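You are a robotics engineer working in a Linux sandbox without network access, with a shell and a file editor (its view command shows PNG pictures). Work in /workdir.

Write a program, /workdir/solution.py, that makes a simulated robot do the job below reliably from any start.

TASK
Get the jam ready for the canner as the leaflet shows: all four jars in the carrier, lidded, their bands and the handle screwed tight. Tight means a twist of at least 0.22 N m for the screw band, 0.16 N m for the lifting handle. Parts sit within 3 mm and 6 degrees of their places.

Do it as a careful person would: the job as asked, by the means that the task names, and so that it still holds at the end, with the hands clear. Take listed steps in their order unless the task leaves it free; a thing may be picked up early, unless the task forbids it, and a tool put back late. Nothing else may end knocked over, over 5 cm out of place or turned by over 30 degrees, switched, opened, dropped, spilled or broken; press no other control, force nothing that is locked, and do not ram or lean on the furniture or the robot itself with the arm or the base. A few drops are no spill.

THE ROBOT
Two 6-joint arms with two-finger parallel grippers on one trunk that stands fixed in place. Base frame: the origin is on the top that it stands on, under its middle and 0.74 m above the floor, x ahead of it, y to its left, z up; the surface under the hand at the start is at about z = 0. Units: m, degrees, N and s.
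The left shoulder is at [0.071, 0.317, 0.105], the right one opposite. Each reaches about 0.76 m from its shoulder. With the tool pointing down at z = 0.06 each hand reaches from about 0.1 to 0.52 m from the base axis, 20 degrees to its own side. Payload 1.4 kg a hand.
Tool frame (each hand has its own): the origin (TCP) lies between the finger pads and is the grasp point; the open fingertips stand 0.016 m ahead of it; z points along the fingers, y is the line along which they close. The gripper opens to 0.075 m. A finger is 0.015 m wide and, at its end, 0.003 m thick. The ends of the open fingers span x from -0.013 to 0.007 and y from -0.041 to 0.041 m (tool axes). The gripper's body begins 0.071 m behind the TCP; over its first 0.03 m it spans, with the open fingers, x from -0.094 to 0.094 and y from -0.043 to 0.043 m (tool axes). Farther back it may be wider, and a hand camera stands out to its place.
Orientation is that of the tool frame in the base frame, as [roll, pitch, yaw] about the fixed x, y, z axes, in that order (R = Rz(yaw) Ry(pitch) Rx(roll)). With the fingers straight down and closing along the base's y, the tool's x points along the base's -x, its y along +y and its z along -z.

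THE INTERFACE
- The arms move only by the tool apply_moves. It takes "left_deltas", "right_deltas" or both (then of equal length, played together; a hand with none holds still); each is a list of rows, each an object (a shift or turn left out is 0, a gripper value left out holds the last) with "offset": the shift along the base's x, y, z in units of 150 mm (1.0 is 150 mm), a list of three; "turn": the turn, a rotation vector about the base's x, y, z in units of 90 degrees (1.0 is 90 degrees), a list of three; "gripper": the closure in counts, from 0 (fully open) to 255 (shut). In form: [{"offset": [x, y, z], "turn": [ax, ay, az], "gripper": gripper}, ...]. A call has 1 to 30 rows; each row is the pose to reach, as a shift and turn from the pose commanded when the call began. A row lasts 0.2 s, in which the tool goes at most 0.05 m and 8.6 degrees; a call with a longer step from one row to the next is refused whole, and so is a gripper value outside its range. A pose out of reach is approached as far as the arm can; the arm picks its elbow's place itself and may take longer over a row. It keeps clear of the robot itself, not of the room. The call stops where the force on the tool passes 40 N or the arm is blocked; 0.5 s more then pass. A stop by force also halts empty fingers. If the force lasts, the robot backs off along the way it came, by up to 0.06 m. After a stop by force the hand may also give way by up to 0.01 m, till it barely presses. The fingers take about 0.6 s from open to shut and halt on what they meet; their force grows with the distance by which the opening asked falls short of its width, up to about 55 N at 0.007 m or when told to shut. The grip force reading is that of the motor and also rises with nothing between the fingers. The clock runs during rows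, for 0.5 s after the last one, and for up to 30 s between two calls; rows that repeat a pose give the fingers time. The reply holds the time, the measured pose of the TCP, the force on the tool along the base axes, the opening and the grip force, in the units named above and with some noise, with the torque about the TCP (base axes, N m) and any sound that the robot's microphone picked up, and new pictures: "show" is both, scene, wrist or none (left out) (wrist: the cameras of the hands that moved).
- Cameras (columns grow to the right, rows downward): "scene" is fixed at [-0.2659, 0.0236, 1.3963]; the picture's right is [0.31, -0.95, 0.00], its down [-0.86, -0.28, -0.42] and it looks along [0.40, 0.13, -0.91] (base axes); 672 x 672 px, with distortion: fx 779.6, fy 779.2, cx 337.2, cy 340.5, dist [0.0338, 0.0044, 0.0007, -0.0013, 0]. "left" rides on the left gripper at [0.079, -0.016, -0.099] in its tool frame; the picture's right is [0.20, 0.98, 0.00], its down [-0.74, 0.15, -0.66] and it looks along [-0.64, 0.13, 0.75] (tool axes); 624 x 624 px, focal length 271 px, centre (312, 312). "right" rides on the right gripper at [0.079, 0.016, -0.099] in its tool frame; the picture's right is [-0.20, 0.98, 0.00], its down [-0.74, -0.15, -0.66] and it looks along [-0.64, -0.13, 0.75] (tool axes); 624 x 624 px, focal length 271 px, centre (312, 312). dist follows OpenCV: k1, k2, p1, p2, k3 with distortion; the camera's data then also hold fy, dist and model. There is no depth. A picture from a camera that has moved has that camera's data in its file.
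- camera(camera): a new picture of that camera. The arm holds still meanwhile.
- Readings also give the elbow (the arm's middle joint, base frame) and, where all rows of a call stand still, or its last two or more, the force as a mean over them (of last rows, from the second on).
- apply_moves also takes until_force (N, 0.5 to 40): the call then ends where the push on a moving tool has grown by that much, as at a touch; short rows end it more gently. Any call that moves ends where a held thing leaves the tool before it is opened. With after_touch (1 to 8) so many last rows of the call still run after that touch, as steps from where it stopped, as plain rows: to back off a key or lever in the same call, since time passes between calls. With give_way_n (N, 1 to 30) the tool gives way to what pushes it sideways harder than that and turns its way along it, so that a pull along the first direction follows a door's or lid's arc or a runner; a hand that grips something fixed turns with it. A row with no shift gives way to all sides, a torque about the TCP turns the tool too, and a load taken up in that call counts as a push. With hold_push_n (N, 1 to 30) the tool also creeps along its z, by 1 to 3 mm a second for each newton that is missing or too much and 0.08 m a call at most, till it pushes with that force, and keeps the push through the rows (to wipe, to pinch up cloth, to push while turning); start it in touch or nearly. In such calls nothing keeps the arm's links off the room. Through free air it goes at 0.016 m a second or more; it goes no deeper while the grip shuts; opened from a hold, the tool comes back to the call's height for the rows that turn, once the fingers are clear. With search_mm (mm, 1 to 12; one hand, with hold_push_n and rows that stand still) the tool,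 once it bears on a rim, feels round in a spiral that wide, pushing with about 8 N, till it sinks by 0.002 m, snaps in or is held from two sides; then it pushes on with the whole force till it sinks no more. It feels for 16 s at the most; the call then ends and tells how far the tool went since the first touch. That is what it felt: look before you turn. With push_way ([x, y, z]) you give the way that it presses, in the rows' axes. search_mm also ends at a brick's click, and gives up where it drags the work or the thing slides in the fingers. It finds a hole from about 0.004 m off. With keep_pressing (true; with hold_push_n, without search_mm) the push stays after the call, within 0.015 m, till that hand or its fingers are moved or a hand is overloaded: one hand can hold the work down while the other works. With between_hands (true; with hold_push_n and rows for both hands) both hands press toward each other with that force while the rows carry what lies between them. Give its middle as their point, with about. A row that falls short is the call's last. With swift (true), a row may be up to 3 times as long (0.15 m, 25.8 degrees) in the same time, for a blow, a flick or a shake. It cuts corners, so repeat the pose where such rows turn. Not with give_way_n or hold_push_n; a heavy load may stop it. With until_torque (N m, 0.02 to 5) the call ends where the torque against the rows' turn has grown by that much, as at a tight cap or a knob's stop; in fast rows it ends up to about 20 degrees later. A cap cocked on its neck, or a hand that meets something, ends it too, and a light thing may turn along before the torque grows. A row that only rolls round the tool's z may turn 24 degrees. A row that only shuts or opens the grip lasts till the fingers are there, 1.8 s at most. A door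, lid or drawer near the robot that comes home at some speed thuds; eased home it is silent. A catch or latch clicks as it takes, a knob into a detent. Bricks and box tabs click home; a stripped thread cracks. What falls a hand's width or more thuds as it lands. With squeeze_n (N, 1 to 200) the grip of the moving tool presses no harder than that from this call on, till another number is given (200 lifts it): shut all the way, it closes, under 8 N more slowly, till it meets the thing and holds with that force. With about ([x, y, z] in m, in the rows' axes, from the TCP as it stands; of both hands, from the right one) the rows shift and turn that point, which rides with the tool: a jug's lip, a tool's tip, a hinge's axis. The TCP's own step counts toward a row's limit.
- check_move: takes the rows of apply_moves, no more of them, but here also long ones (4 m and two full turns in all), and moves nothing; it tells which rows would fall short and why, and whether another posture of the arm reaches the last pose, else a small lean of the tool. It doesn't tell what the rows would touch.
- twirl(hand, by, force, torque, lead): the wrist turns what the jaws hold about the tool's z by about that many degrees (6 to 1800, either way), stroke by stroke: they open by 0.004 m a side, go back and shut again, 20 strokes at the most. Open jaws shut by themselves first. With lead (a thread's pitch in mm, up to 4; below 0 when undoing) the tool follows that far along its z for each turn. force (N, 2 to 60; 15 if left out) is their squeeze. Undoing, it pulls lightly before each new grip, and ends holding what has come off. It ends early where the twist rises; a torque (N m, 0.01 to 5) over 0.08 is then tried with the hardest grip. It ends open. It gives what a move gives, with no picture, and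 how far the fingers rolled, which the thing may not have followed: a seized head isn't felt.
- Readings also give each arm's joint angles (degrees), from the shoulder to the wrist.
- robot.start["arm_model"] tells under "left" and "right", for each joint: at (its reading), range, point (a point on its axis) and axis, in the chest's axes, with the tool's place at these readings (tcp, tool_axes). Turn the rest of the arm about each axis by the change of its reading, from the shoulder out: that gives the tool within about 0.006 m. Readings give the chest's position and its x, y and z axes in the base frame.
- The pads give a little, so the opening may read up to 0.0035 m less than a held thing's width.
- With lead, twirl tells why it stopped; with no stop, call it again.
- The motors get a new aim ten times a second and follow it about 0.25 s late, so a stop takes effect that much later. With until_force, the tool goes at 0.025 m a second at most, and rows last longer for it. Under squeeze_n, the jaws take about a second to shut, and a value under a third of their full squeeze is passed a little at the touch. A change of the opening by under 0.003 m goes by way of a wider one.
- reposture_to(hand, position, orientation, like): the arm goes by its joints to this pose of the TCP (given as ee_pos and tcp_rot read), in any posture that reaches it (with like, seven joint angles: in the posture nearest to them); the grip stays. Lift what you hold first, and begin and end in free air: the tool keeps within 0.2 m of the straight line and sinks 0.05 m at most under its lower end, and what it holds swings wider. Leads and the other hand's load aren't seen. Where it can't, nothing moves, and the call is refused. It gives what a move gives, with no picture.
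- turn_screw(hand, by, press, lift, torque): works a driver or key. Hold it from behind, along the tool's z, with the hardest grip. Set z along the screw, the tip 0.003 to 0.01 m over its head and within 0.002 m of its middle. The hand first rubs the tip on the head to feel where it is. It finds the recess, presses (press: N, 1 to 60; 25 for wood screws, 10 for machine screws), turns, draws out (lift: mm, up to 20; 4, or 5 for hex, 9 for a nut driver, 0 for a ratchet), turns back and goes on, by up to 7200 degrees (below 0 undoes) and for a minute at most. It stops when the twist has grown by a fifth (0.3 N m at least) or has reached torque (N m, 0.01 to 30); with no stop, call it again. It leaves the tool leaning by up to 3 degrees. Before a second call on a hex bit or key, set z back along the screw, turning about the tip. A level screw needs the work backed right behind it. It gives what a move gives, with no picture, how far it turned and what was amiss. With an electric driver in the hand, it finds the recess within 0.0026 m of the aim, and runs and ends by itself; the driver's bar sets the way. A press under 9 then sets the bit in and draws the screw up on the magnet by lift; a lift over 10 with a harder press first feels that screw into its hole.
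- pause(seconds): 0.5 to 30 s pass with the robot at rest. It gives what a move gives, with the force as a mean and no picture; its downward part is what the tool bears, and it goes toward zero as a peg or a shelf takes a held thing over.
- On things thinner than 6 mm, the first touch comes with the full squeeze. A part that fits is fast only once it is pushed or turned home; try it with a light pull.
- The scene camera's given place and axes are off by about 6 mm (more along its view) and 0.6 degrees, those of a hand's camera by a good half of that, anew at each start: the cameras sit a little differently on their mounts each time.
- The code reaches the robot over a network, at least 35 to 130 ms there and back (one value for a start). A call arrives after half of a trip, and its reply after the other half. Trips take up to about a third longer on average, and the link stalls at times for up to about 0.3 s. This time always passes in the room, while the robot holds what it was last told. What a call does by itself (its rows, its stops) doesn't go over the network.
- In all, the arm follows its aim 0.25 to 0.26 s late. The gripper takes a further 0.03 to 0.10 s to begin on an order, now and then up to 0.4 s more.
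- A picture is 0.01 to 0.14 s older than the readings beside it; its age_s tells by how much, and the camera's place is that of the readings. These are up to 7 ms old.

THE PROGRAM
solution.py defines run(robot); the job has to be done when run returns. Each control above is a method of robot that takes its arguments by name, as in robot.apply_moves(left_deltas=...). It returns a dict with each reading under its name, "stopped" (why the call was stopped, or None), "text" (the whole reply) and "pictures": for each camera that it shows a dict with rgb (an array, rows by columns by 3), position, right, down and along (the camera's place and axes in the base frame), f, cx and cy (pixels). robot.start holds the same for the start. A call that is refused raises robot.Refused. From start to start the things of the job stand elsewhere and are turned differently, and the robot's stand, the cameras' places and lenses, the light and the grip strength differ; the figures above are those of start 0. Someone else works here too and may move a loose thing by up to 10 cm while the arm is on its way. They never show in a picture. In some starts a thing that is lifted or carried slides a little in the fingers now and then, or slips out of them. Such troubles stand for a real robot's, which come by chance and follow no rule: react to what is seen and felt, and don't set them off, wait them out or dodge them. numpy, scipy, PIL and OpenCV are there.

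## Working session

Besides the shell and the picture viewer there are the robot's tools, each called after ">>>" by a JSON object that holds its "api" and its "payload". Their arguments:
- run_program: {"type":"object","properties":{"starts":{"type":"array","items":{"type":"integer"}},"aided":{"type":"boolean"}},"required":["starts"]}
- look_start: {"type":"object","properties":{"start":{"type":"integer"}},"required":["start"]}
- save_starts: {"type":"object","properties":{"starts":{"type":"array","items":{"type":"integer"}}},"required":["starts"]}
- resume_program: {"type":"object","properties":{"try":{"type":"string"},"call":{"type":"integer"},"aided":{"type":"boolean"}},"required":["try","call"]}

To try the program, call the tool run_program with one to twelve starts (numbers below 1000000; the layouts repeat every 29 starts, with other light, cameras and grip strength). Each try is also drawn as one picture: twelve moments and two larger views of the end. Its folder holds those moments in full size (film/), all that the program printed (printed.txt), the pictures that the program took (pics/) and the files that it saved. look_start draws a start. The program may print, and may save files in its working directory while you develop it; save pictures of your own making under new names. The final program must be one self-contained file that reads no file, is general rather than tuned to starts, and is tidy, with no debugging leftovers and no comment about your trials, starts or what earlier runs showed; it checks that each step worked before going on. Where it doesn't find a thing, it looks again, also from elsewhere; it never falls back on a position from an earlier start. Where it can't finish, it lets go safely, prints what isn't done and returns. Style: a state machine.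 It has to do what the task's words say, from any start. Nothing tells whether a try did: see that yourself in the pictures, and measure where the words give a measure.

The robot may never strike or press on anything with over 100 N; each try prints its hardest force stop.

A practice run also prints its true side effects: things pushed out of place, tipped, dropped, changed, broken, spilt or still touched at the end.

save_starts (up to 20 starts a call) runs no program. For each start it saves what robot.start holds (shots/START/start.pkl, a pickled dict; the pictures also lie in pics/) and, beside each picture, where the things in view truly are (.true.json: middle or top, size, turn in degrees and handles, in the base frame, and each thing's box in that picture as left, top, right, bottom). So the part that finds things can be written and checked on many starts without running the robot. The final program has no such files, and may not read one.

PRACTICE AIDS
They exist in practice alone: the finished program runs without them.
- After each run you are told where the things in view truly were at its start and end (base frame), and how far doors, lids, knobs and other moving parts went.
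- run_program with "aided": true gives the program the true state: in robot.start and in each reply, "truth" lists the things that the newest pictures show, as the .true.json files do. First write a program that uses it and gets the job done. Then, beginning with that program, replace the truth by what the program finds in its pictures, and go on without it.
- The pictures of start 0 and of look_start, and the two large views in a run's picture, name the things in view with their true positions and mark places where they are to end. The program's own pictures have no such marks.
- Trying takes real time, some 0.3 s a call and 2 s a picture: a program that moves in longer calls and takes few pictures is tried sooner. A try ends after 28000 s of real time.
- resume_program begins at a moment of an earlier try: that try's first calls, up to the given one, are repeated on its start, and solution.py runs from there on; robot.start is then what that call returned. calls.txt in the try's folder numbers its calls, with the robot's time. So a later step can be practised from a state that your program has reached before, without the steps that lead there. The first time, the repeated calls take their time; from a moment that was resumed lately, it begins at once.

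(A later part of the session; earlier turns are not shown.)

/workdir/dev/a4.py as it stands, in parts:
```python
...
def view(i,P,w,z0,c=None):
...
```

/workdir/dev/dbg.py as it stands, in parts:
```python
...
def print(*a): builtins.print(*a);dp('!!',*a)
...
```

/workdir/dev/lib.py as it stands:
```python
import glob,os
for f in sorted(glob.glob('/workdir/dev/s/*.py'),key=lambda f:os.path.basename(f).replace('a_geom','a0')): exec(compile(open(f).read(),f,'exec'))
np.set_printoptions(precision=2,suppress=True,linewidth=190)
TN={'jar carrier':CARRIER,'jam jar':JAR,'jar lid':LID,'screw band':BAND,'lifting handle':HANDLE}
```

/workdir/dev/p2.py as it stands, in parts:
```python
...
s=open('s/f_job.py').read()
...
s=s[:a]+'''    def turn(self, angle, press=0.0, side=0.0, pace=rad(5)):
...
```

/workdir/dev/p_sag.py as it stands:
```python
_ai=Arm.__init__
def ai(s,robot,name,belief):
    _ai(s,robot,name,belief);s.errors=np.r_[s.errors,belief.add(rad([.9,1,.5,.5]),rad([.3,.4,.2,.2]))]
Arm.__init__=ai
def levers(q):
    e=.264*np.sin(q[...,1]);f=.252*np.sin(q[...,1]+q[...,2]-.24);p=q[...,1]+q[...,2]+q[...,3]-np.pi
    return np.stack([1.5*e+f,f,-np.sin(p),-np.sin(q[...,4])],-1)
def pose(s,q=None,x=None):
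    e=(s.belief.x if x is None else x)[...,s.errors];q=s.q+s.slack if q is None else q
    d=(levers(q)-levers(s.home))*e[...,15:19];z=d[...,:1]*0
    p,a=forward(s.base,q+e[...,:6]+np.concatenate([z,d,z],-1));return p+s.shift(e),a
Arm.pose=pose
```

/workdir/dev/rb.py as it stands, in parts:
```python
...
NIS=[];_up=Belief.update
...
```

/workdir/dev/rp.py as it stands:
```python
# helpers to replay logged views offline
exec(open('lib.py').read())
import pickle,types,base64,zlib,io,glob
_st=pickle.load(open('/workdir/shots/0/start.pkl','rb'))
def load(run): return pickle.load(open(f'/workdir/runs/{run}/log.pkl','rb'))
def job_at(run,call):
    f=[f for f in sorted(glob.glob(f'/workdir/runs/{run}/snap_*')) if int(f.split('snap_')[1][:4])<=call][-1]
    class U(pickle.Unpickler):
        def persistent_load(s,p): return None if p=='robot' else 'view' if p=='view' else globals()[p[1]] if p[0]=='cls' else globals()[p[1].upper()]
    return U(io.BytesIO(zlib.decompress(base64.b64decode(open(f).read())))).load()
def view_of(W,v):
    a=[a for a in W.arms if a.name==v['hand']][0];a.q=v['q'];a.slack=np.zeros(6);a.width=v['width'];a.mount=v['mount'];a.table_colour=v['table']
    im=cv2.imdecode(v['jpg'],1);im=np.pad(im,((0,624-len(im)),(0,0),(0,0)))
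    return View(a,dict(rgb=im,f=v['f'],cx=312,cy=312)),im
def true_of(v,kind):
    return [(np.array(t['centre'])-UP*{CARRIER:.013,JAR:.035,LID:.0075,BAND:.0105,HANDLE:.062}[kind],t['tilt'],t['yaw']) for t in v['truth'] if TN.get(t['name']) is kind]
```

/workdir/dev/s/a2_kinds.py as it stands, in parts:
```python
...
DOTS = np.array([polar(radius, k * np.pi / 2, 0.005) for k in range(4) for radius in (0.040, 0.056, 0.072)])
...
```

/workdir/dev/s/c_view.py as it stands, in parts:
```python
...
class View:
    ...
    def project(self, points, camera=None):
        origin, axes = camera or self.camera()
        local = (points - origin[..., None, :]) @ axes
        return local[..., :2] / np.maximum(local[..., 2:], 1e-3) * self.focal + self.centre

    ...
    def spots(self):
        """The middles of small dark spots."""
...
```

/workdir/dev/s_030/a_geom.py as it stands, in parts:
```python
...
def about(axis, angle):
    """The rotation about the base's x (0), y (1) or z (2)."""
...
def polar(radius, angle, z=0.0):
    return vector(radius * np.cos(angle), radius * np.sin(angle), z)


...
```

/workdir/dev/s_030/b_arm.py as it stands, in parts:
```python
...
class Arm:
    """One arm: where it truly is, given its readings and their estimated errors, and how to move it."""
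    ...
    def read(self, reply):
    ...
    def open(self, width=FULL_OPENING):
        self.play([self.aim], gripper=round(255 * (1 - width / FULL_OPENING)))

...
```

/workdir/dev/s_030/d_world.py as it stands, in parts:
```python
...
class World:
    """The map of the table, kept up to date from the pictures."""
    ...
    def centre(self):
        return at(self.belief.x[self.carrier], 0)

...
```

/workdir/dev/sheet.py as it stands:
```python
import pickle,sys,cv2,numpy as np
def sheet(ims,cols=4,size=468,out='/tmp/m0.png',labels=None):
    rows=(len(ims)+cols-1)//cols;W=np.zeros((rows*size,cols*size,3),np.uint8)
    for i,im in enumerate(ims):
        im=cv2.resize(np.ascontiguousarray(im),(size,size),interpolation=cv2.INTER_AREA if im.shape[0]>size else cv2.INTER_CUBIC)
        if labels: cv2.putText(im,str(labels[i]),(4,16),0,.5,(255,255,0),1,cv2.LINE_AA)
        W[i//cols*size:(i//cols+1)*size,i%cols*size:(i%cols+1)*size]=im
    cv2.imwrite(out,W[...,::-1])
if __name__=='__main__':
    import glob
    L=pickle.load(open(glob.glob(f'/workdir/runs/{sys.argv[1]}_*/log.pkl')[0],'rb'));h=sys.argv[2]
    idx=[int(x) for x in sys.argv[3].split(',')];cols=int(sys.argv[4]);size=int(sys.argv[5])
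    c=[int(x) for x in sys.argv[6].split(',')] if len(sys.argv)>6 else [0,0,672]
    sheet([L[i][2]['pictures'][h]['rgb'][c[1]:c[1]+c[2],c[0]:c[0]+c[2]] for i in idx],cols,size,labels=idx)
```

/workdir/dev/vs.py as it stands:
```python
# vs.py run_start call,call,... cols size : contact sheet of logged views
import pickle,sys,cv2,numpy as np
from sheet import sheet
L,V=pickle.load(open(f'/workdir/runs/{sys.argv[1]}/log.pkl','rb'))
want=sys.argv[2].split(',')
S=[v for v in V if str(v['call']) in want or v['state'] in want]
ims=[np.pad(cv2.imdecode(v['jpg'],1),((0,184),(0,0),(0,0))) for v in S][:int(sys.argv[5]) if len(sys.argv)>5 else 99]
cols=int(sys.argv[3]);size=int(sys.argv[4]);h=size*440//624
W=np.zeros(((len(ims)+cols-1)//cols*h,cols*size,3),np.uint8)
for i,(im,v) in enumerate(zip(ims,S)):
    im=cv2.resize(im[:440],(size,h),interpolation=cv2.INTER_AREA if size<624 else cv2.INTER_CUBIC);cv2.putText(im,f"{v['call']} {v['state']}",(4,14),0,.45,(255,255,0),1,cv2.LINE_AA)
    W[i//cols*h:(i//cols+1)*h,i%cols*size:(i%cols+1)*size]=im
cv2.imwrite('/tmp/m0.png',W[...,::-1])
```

```bash
cd /workdir/dev; cat > p_dbg.py <<'E'
import os
if os.environ.get('P'): exec(open(os.environ['P']).read())
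LO,HI=map(int,os.environ['RANGE'].split(','));_c=[0];_rd=Arm.read
_fit=World.fit
def fit(s,view,marks,index,pose):
    import inspect;fr=inspect.currentframe();call=None;names=[]
    while fr:
        names.append(fr.f_code.co_name)
        if fr.f_code.co_name=='replay': call=fr.f_locals['call'];st=fr.f_locals['s']
        fr=fr.f_back
    a=view.arm;b=s.belief.x.copy();p0=a.pose()[0];ok=_fit(s,view,marks,index,pose)
    if LO<=call<=HI: print(call,st,a.name[0],names[1:3],len(marks.points),round(marks.noise,1),ok,'step2 %.1f'%NIS[-1],'hand',(a.pose()[0]-p0)*1e3,'thing',b[index]*1e3,(s.belief.x-b)[index]*1e3)
    return ok
World.fit=fit
E
P=p_sag.py RANGE=125,163 python rb.py x 0 p_dbg.py | cut -c1-200 | head -70
```

```text
125 check l ['fit_dots', 'find_carrier'] 8 0.3 True step2 0.4 hand [ 0.08 -0.06  0.03] thing [399.69 172.16 470.2 ] [-0.02  0.01 -0.03]
130 approach r ['fit_standing', 'find_carrier'] 25 0.7 False step2 25.0 hand [0. 0. 0.] thing [399.67 172.18] [0. 0.]
130 approach r ['fit_standing', 'find_carrier'] 25 0.7 True step2 5.0 hand [ 0.22 -0.37  1.07] thing [399.67 172.18] [-8.52 16.15]
130 approach r ['fit_standing', 'find_parts'] 48 0.7 True step2 0.3 hand [-0.04  0.11  0.29] thing [ 538.09 -187.8 ] [ 0.32 -0.95]
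130 approach r ['fit_standing', 'find_parts'] 48 0.7 False step2 25.0 hand [0. 0. 0.] thing [526.35 -23.41] [0. 0.]
130 approach r ['fit_standing', 'find_parts'] 48 0.7 True step2 0.1 hand [ 0.   -0.04  0.15] thing [520.  -8.] [0.89 1.92]
131 approach r ['fit_standing', 'find_carrier'] 22 0.7 True step2 3.4 hand [0.68 0.17 0.55] thing [391.19 188.82] [-1.1   0.29]
131 approach r ['fit_standing', 'find_parts'] 48 1.2 True step2 1.2 hand [ 0.1  -0.09  0.71] thing [ 537.88 -188.51] [ 0.31 -0.25]
131 approach r ['fit_standing', 'find_parts'] 23 4.2 True step2 0.1 hand [-0.07 -0.04  0.02] thing [520.45  -5.17] [0.08 0.08]
140 lift r ['fit_standing', 'find_carrier'] 21 0.7 True step2 3.9 hand [-0.18  0.04 -0.27] thing [390.25 189.72] [ 0.38 -0.25]
140 lift r ['find_held', 'replay'] 16 0.7 True step2 0.4 hand [ 0.01 -0.05  0.79] thing [  0.28   0.    13.08   0.   497.89   0.  ] [-0.19 -0.01 -0.36 -1.58 -1.52  0.  ]
142 carry r ['fit_standing', 'find_carrier'] 34 0.7 True step2 11.5 hand [ 0.15  0.27 -1.74] thing [390.69 189.44] [-0.19 -1.89]
142 carry r ['find_held', 'replay'] 17 0.7 True step2 0.1 hand [-0.01  0.01 -0.01] thing [  0.2    0.01  12.76  -1.22 495.26   0.  ] [-0.05  0.    0.02 -0.4  -2.85  0.  ]
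150 check r ['fit_standing', 'find_carrier'] 34 0.7 True step2 1.6 hand [ 0.27  0.03 -0.12] thing [390.51 187.56] [-0.01 -0.29]
150 check r ['fit_dots', 'find_carrier'] 10 0.3 False step2 25.0 hand [0. 0. 0.] thing [390.5  187.27 487.63] [0. 0. 0.]
156 approach l ['fit_standing', 'find_carrier'] 18 0.7 False step2 25.0 hand [0. 0. 0.] thing [390.5  187.27] [0. 0.]
156 approach l ['fit_standing', 'find_parts'] 48 0.7 True step2 0.3 hand [0.05 0.06 0.01] thing [157.38 216.3 ] [-1.13 -1.11]
156 approach l ['fit_standing', 'find_parts'] 45 0.8 True step2 7.3 hand [ 0.62 -0.22  0.71] thing [249.54 430.6 ] [-0.11 -0.03]
157 approach l ['fit_standing', 'find_parts'] 45 0.7 True step2 1.5 hand [ 0.05  0.08 -0.19] thing [157.65 215.23] [0.15 0.07]
160 lift l ['find_held', 'replay'] 27 0.7 True step2 1.6 hand [ 0.01 -0.02  0.17] thing [-0.47  0.   14.2   0.    0.81  0.  ] [-0.   -0.09 -0.91 -1.22 -6.49  0.  ]
162 carry l ['find_held', 'replay'] 29 0.7 True step2 1.3 hand [-0.   -0.01  0.06] thing [-0.48 -0.09 13.29 -1.22 -5.67  0.  ] [ 0.47 -0.03 -0.31  2.4  -3.03  0.  ]
jar 5 mean [0.8 0.2 0.1] sd [1.9 0.9 2.2] rms xy 2.29 worst [('0:106', 4.5), ('0:101', 1.6), ('0:57', 1.4), ('0:72', 1.2), ('0:86', 0.3)]
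    not found [] tilt off []
lid 4 mean [-3.3 -4.6  0.5] sd [3.8 7.3 0.5] rms xy 10.00 worst [('0:162', 19.6), ('0:142', 3.8), ('0:196', 0.5), ('0:119', 0.5)]
    not found [] tilt off []
band 4 mean [ 0.7  0.2 -0.9] sd [0.5 0.5 0.7] rms xy 1.07 worst [('0:219', 1.3), ('0:275', 1.3), ('0:413', 1.1), ('0:325', 0.4)]
    not found [] tilt off []
handle 1 mean [ 1.5  0.3 -0.8] sd [0. 0. 0.] rms xy 1.52 worst [('0:482', 1.5)]
    not found [] tilt off []
unseen []
ghosts []
check alarms [('0:168', 'lid', False, False, 0)]
fits 214 mean step^2 5.35 gated 22
errors mean [ 0.1 -0.   0.3 -0.  -0.6  1.2  1.4 -0.5  0.   1.5 -1.  -0.4 -0.1 -0.1 -0.   1.   1.   0.6  0.6] 
 sd [1.3 0.1 0.2 1.2 1.2 0.6 1.9 5.  1.8 0.1 0.8 0.8 0.  0.  0.2 0.1 0.  0.1 0.1]
grip [-0.2 -0.   1.1] [0.9 0.1 1. ]
```

```bash
cd /workdir/dev; P=p_sag.py RANGE=0,47 python rb.py x 0 p_dbg.py | cut -c1-200 | grep -v "^ \|^jar\|^lid\|^band" | head -90
```

```text
7 seek_carrier l ['fit_standing', 'find_carrier'] 25 0.7 True step2 0.6 hand [ 4.88  2.75 -0.02] thing [392. 180.] [10.42 -2.67]
7 seek_carrier l ['fit_dots', 'find_carrier'] 16 0.3 True step2 7.6 hand [ 0.65 -1.63  0.1 ] thing [402.42 177.33 479.97] [  1.83 -20.05 -63.7 ]
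8 seek_carrier l ['fit_standing', 'find_carrier'] 16 0.7 True step2 3.0 hand [-1.58 -0.36  1.02] thing [404.25 157.27] [-4.32 16.75]
8 seek_carrier l ['fit_dots', 'find_carrier'] 20 0.3 True step2 2.4 hand [0.45 0.49 0.4 ] thing [399.93 174.02 482.24] [ 0.31  0.65 -1.26]
9 seek_carrier l ['fit_dots', 'find_carrier'] 12 0.3 True step2 6.1 hand [-0.88 -0.14  0.68] thing [400.24 174.67 480.98] [-1.95  3.24 -5.67]
10 seek_carrier l ['fit_dots', 'find_carrier'] 12 0.3 True step2 6.5 hand [ 0.01  0.53 -0.34] thing [398.29 177.91 475.31] [1.32 1.15 6.3 ]
15 seek_carrier r ['fit_dots', 'find_carrier'] 6 0.3 True step2 8.6 hand [-2.63  1.19  1.77] thing [399.61 179.07 481.61] [ -5.26   1.74 -17.72]
19 calibrate l ['fit_dots', 'find_carrier'] 24 0.3 True step2 5.1 hand [-0.48 -1.17 -0.31] thing [394.35 180.81 463.89] [-0.07 -0.13  1.44]
20 calibrate l ['fit_dots', 'find_carrier'] 24 0.3 True step2 0.6 hand [-0.29 -0.23 -0.13] thing [394.28 180.69 465.33] [0.22 0.73 0.61]
21 calibrate l ['fit_dots', 'find_carrier'] 20 0.3 True step2 1.3 hand [ 0.34  0.47 -0.01] thing [394.51 181.42 465.95] [-0.06  0.16  0.08]
22 calibrate l ['fit_dots', 'find_carrier'] 24 0.3 True step2 0.8 hand [ 0.21 -0.24  0.03] thing [394.45 181.58 466.02] [-0.01  0.19 -0.04]
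23 calibrate l ['fit_dots', 'find_carrier'] 24 0.3 True step2 0.7 hand [ 0.35 -0.22 -0.64] thing [394.43 181.77 465.99] [ 0.07 -0.15 -0.22]
27 calibrate r ['fit_dots', 'find_carrier'] 10 0.3 False step2 25.0 hand [0. 0. 0.] thing [394.5  181.62 465.77] [0. 0. 0.]
27 calibrate r ['fit_standing', 'find_carrier'] 39 0.7 False step2 25.0 hand [0. 0. 0.] thing [394.5  181.62] [0. 0.]
27 calibrate r ['fit_standing', 'find_carrier'] 39 0.7 True step2 19.8 hand [ 9.41  7.79 -3.2 ] thing [394.5  181.62] [ 8.2  11.22]
27 calibrate r ['fit_dots', 'find_carrier'] 10 0.3 True step2 7.7 hand [ 1.51  0.99 -0.32] thing [402.7  192.83 500.67] [-0.79 -2.31 -0.55]
28 calibrate r ['fit_dots', 'find_carrier'] 8 0.3 True step2 3.2 hand [-0.78  1.1  -0.18] thing [401.91 190.53 500.12] [-0.72  0.44 -2.95]
29 calibrate r ['fit_dots', 'find_carrier'] 8 0.3 True step2 2.5 hand [-0.91  0.63 -0.79] thing [401.19 190.97 497.17] [-0.63 -0.46 -3.39]
30 calibrate r ['fit_dots', 'find_carrier'] 10 0.3 True step2 9.1 hand [-2.4  -1.14  0.09] thing [400.56 190.51 493.79] [-2.9   1.53 -7.83]
31 calibrate r ['fit_dots', 'find_carrier'] 6 0.3 True step2 24.6 hand [-2.45 -1.6   0.46] thing [397.66 192.05 485.96] [-3.83 -2.62 -4.69]
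32 survey r ['fit_standing', 'find_carrier'] 43 0.7 True step2 11.1 hand [ 1.34  0.97 -1.97] thing [393.82 189.42] [2.34 0.94]
32 survey r ['fit_standing', 'find_parts'] 34 1.9 True step2 0.2 hand [ 0.08 -0.08 -0.38] thing [ 180. -276.] [-3.33  1.24]
32 survey r ['fit_standing', 'find_parts'] 48 0.7 True step2 0.2 hand [ 0.04 -0.03  0.04] thing [ 304. -276.] [ 2.53 -1.96]
32 survey r ['fit_standing', 'find_parts'] 46 0.7 True step2 0.2 hand [-0.    0.03 -0.09] thing [ 236. -116.] [ 2.02 -0.97]
32 survey r ['fit_standing', 'find_parts'] 37 1.4 True step2 0.0 hand [-0.01 -0.04 -0.02] thing [172. -20.] [1.19 3.71]
33 survey r ['fit_dots', 'find_carrier'] 16 0.3 True step2 6.4 hand [-0.3   2.27  0.26] thing [396.12 190.34 481.79] [-0.13  0.18 -1.63]
33 survey r ['fit_standing', 'find_parts'] 45 0.7 True step2 0.3 hand [-0.03  0.04  0.01] thing [192. 160.] [ 0.   -3.27]
33 survey r ['fit_standing', 'find_parts'] 44 0.8 True step2 0.1 hand [0.   0.   0.08] thing [ 540. -188.] [-0.67  2.69]
33 survey r ['fit_standing', 'find_parts'] 27 3.0 True step2 0.0 hand [ 0.02  0.01 -0.  ] thing [156. 232.] [-3.11 -0.43]
33 survey r ['fit_standing', 'find_parts'] 48 0.7 True step2 0.1 hand [0.01 0.01 0.03] thing [524.  -4.] [0.1 0.9]
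34 survey r ['fit_standing', 'find_parts'] 48 0.7 True step2 1.9 hand [-0.33  0.24  0.29] thing [ 539.41 -185.35] [ 1.74 -0.48]
34 survey r ['fit_standing', 'find_parts'] 48 0.7 True step2 2.5 hand [ 0.33 -0.1   0.42] thing [525.18  -3.32] [0.2  0.09]
35 survey r ['fit_standing', 'find_parts'] 48 0.7 True step2 0.9 hand [-0.    0.14 -0.29] thing [ 177.93 -274.17] [0.08 0.02]
35 survey r ['fit_standing', 'find_parts'] 48 0.7 True step2 1.7 hand [ 0.05 -0.06  0.44] thing [ 239.2  -116.34] [-0.08 -0.11]
35 survey r ['fit_standing', 'find_parts'] 47 0.7 True step2 1.4 hand [ 0.07  0.1  -0.2 ] thing [ 307.47 -277.22] [0.48 0.04]
40 survey l ['fit_dots', 'find_carrier'] 6 0.3 True step2 17.2 hand [3.24 2.21 0.02] thing [396.7  190.12 483.06] [-2.89 -3.08  0.39]
40 survey l ['fit_standing', 'find_parts'] 48 0.7 False step2 25.0 hand [0. 0. 0.] thing [150.45 227.36] [0. 0.]
40 survey l ['fit_standing', 'find_parts'] 48 0.7 True step2 0.0 hand [-0.01 -0.02 -0.05] thing [160. 216.] [-1.65 -1.35]
40 survey l ['fit_standing', 'find_parts'] 44 0.8 False step2 25.0 hand [0. 0. 0.] thing [189.93 152.62] [0. 0.]
40 survey l ['fit_standing', 'find_parts'] 44 0.8 True step2 0.1 hand [ 0.01  0.01 -0.01] thing [196. 140.] [ 1.23 -0.49]
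40 survey l ['fit_standing', 'find_parts'] 27 3.0 True step2 15.7 hand [-0.4   1.74 -1.42] thing [ 236.94 -119.4 ] [-1.02 -1.37]
41 survey l ['fit_standing', 'find_carrier'] 18 0.7 False step2 25.0 hand [0. 0. 0.] thing [392.39 187.47] [0. 0.]
41 survey l ['fit_standing', 'find_parts'] 45 0.7 False step2 25.0 hand [0. 0. 0.] thing [521.88  -5.52] [0. 0.]
41 survey l ['fit_standing', 'find_parts'] 45 0.7 True step2 0.6 hand [-0.04  0.1   0.02] thing [521.88  -5.52] [  5.17 -16.04]
41 survey l ['fit_standing', 'find_parts'] 44 0.8 False step2 25.0 hand [0. 0. 0.] thing [ 235.91 -120.7 ] [0. 0.]
41 survey l ['fit_standing', 'find_parts'] 44 0.8 True step2 0.3 hand [ 0.    0.05 -0.04] thing [ 235.92 -120.77] [  1.18 -10.5 ]
42 survey l ['fit_standing', 'find_carrier'] 17 0.7 False step2 25.0 hand [0. 0. 0.] thing [392.35 187.61] [0. 0.]
42 survey l ['fit_standing', 'find_parts'] 48 0.7 True step2 0.1 hand [-0.05 -0.01 -0.04] thing [456. 480.] [0.72 0.57]
42 survey l ['fit_standing', 'find_parts'] 34 2.0 True step2 1.1 hand [0.13 0.01 0.08] thing [527.   -21.49] [-0.89  0.09]
43 survey l ['fit_dots', 'find_carrier'] 14 0.3 False step2 25.0 hand [0. 0. 0.] thing [392.15 187.62 486.29] [0. 0. 0.]
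43 survey l ['fit_standing', 'find_carrier'] 40 0.7 False step2 25.0 hand [0. 0. 0.] thing [392.15 187.62] [0. 0.]
43 survey l ['fit_standing', 'find_carrier'] 40 0.7 True step2 2.3 hand [0.14 0.16 0.47] thing [392.15 187.62] [  7.1  -15.19]
43 survey l ['fit_dots', 'find_carrier'] 14 0.3 True step2 11.7 hand [-0.09  0.01  0.56] thing [399.25 172.43 460.11] [-0.   -0.41  2.01]
43 survey l ['fit_standing', 'find_parts'] 48 0.7 True step2 0.3 hand [-0.02  0.04 -0.17] thing [172. 364.] [-0.07 -1.8 ]
43 survey l ['fit_standing', 'find_parts'] 30 2.4 True step2 0.4 hand [-0.1  -0.02  0.05] thing [324. 440.] [11.09  0.46]
43 survey l ['fit_standing', 'find_parts'] 45 1.1 True step2 1.2 hand [ 0.51 -0.17 -0.05] thing [195.89 141.59] [-0.33 -0.01]
43 survey l ['fit_standing', 'find_parts'] 45 0.8 True step2 0.2 hand [-0.03 -0.01  0.1 ] thing [248. 428.] [2.03 2.36]
44 survey l ['fit_standing', 'find_parts'] 44 0.8 True step2 0.4 hand [ 0.05  0.01 -0.  ] thing [164. 488.] [-1.31  1.46]
44 survey l ['fit_standing', 'find_parts'] 39 1.3 True step2 1.4 hand [0.15 0.1  0.23] thing [335.84 440.09] [-0.75 -0.23]
44 survey l ['fit_standing', 'find_parts'] 39 1.9 True step2 1.3 hand [-0.15  0.21  0.2 ] thing [457.6  480.56] [-0.19 -0.64]
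44 survey l ['fit_standing', 'find_parts'] 33 1.9 True step2 0.1 hand [-0.08  0.02 -0.04] thing [172.23 361.85] [ 0.01 -0.04]
44 survey l ['fit_standing', 'find_parts'] 38 1.3 True step2 1.6 hand [-0.02 -0.01 -0.1 ] thing [249.74 430.47] [ 0.21 -0.25]
45 survey l ['fit_standing', 'find_parts'] 48 0.7 True step2 1.0 hand [0.21 0.1  0.14] thing [457.43 480.02] [-0.22 -0.1 ]
47 approach l ['fit_standing', 'find_parts'] 47 0.7 True step2 1.5 hand [ 0.06 -0.05 -0.44] thing [457.21 479.92] [0.47 0.63]
handle 1 mean [ 1.5  0.3 -0.8] sd [0. 0. 0.] rms xy 1.52 worst [('0:482', 1.5)]
unseen []
ghosts []
check alarms [('0:168', 'lid', False, False, 0)]
fits 214 mean step^2 5.35 gated 22
errors mean [ 0.1 -0.   0.3 -0.  -0.6  1.2  1.4 -0.5  0.   1.5 -1.  -0.4 -0.1 -0.1 -0.   1.   1.   0.6  0.6] 
grip [-0.2 -0.   1.1] [0.9 0.1 1. ]
```

```bash
cd /workdir/dev; RANGE=270,436 python rb.py x 3 p_dbg.py | cut -c1-200 | grep carrier; python - <<'E'
exec(open('rp.py').read())
from sheet import sheet
ims=[];lab=[]
for r,cs in (('3',(322,388,435)),('7',(156,)),('10',(245,)),('0',(162,))):
    L,V=load('024_start'+r)
    for c in cs:
        v=[v for v in V if v['call']==c][0];W=job_at('024_start'+r,c).world;view,im=view_of(W,v);im=im.copy()
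        for p in view.spots(): cv2.circle(im,tuple(p.round().astype(int)),7,(0,255,0),1)
        for p in view.project(W.centre()+DOTS@about(2,W.belief.x[W.carrier[2]]).T): cv2.circle(im,tuple(p.round().astype(int)),2,(255,0,255),-1)
        for p in view.project(W.centre()+polar(.1045,np.arange(48)*np.pi/24,.003)): cv2.circle(im,tuple(p.round().astype(int)),1,(255,255,0),-1)
        ims.append(im);lab.append(f'{r}:{c}')
sheet(ims,3,600,labels=lab)
E
```

```text
281 check l ['fit_dots', 'find_carrier'] 12 0.3 True step2 9.8 hand [-0.34 -0.03  0.76] thing [ 340.75  229.92 -587.39] [-0.03 -0.03 -0.02]
297 carry r ['fit_standing', 'find_carrier'] 39 0.7 False step2 25.0 hand [0. 0. 0.] thing [340.59 229.87] [0. 0.]
297 carry r ['fit_standing', 'find_carrier'] 39 0.7 True step2 21.0 hand [ 0.11  0.63 -2.58] thing [340.59 229.87] [-3.09  0.45]
303 check r ['fit_standing', 'find_carrier'] 23 0.7 True step2 2.8 hand [ 0.04  0.04 -0.45] thing [337.53 230.35] [0.03 0.31]
369 carry r ['fit_standing', 'find_carrier'] 28 0.7 True step2 4.2 hand [-0.34  0.53 -0.33] thing [338.16 230.79] [-0.16 -0.61]
375 check r ['fit_standing', 'find_carrier'] 19 0.7 True step2 1.2 hand [ 0.02 -0.01 -0.01] thing [338.02 230.21] [0.13 0.36]
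425 check l ['fit_standing', 'find_carrier'] 24 0.7 True step2 4.7 hand [-0.96  0.41 -0.17] thing [338.56 230.8 ] [ 1.19 -0.76]
425 check l ['fit_dots', 'find_carrier'] 10 0.3 False step2 25.0 hand [0. 0. 0.] thing [ 339.76  230.04 -587.79] [0. 0. 0.]
```

View /tmp/m0.png

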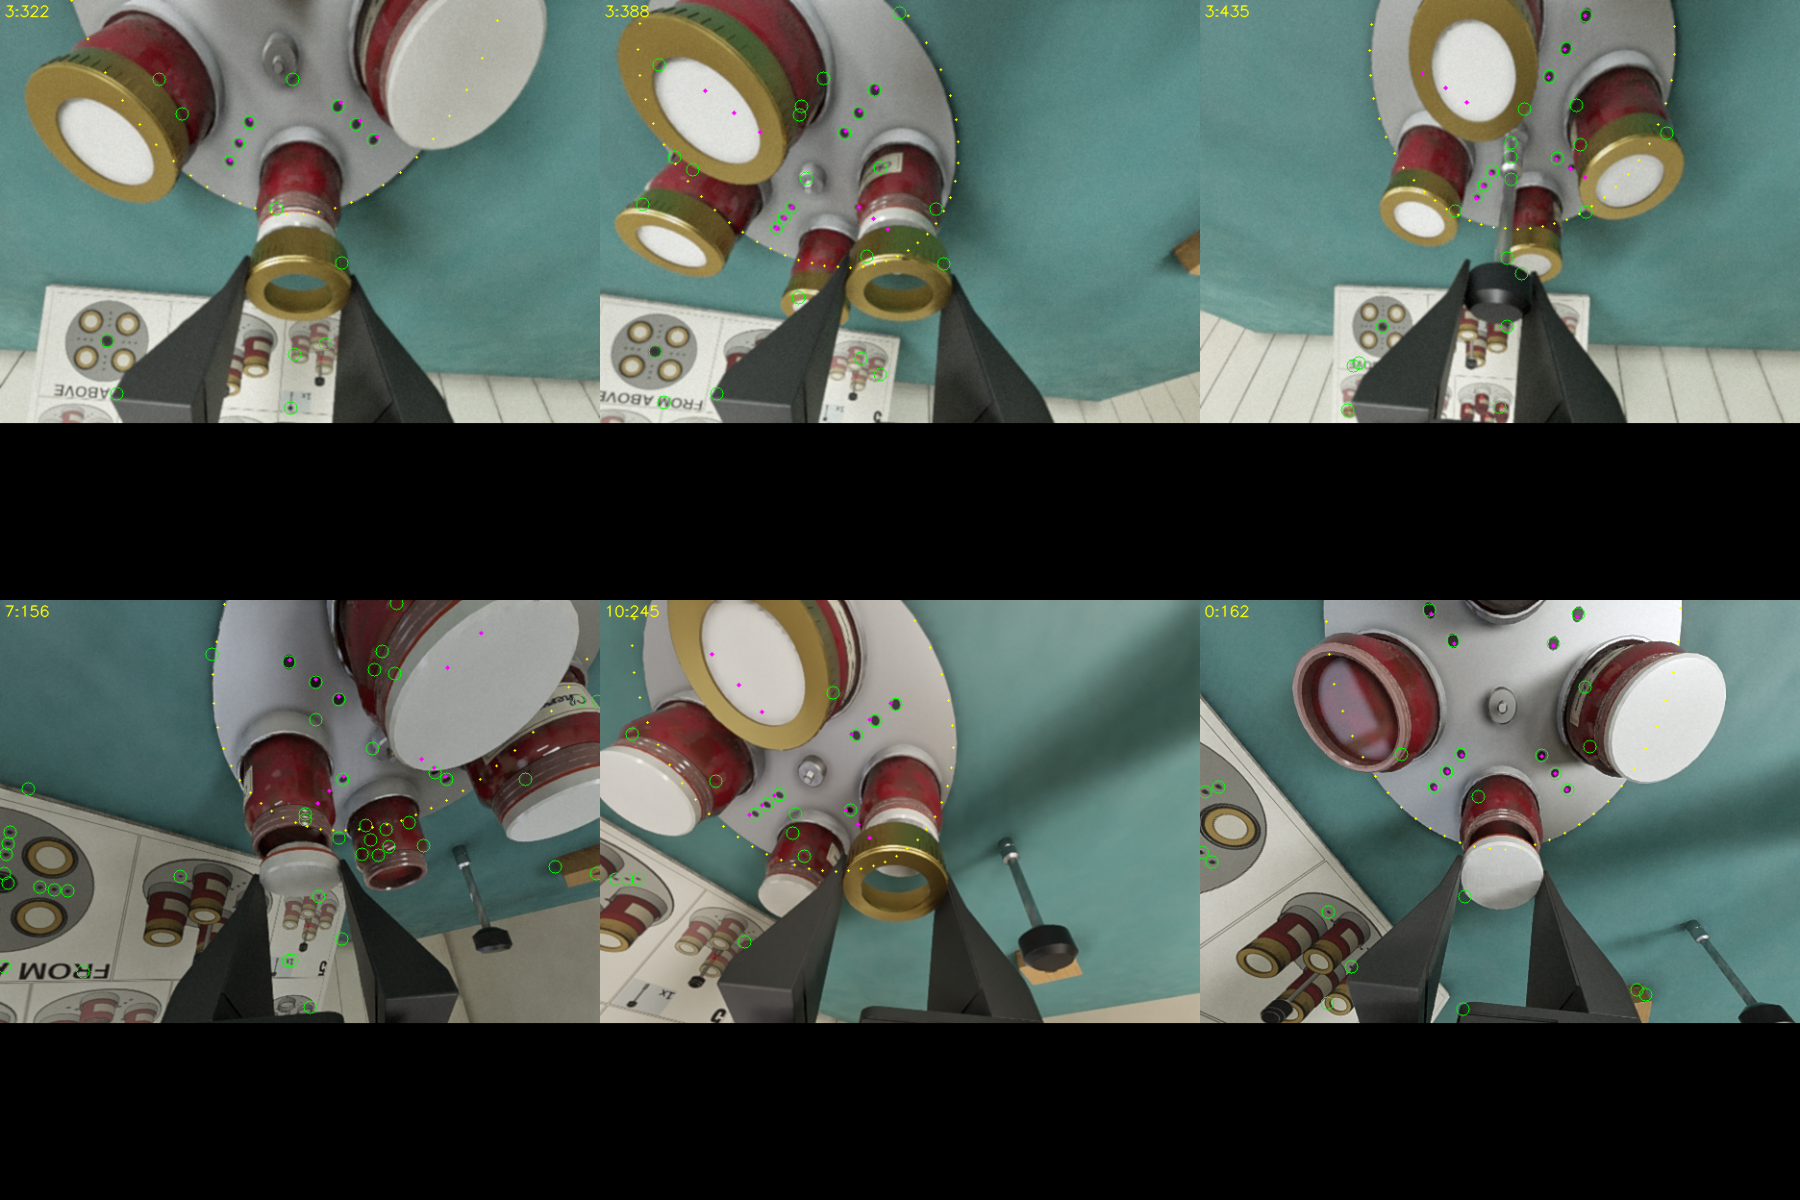

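```bash
cd /workdir/dev; head -8 ../runs/024_start0/out.txt | cut -c1-200; RANGE=0,31 python rb.py x 0 p_dbg.py | cut -c1-200 | grep carrier; python vs.py 024_start0 7,8,9,10,15,27 3 500
```

```text
[5 15s] start 
[15 55s] seek_carrier 
[31 116s] calibrate 
   l [-0.1 -0.2 -0.2  1.2  0.7  0.3] [ 0.4 -1.   0.6  0.9  0.8 -3.4] sd [0.4 0.2 0.6 0.5 0.1 0.5] [2.9 2.5 1.8 1.  1.2 1.6]
   r [ 0.5  0.1  0.1 -0.6 -1.8  1.7] [ 2.6 -0.1  0.1  2.  -2.7 -1.9] sd [0.4 0.4 0.7 0.7 0.1 0.4] [2.8 2.5 2.3 1.5 1.5 1.8]
   missing 13 n 0 C [399.6 179.2   0. ] leaflet None
[45 175s] survey 
   l [-0.3 -0.2 -0.3  1.4  0.6  0.8] [ 0.1 -0.   1.3  1.2  0.  -3.3] sd [0.3 0.1 0.5 0.4 0.1 0.3] [2.7 2.3 1.6 0.6 0.9 1.5]
15 seek_carrier r ['fit_standing', 'find_carrier'] 30 0.7 True step2 0.1 hand [ 1.37  1.18 -0.05] thing [396. 168.] [ 6.81 -0.88]
19 calibrate l ['fit_standing', 'find_carrier'] 45 0.7 True step2 0.7 hand [0.41 0.03 0.39] thing [402.81 167.12] [-1.25  6.58]
19 calibrate l ['fit_dots', 'find_carrier'] 24 0.3 True step2 7.7 hand [-0.19 -0.75  0.14] thing [401.56 173.71 453.79] [  0.99   4.26 -13.39]
20 calibrate l ['fit_dots', 'find_carrier'] 24 0.3 True step2 19.7 hand [3.88 0.61 0.3 ] thing [402.55 177.96 440.39] [-1.27  1.03 46.79]
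21 calibrate l ['fit_dots', 'find_carrier'] 20 0.3 True step2 3.5 hand [ 0.03  0.59 -0.3 ] thing [401.28 178.99 487.18] [-0.16  1.34 12.83]
22 calibrate l ['fit_dots', 'find_carrier'] 24 0.3 True step2 0.8 hand [ 0.31  0.1  -0.11] thing [401.12 180.33 500.  ] [-0.53 -0.02 -2.04]
23 calibrate l ['fit_dots', 'find_carrier'] 24 0.3 True step2 1.4 hand [ 0.52 -0.26 -1.04] thing [400.59 180.31 497.96] [ 0.11 -0.4  -2.83]
27 calibrate r ['fit_dots', 'find_carrier'] 10 0.3 True step2 4.6 hand [ 0.77 -2.38  0.07] thing [400.69 179.9  495.13] [ -2.21   0.49 -16.57]
28 calibrate r ['fit_dots', 'find_carrier'] 8 0.3 True step2 5.1 hand [ 0.61  1.12 -0.45] thing [398.49 180.39 478.56] [-0.04  0.42 -0.83]
29 calibrate r ['fit_dots', 'find_carrier'] 8 0.3 True step2 0.5 hand [-0.57 -0.16 -0.03] thing [398.44 180.81 477.72] [ 0.09  0.03 -0.53]
30 calibrate r ['fit_dots', 'find_carrier'] 10 0.3 True step2 4.7 hand [-0.44 -1.21 -0.32] thing [398.53 180.84 477.19] [0.63 0.7  1.35]
31 calibrate r ['fit_dots', 'find_carrier'] 6 0.3 True step2 19.1 hand [ 1.48 -0.14  0.68] thing [399.16 181.54 478.54] [ 0.46 -2.23 -2.45]
```

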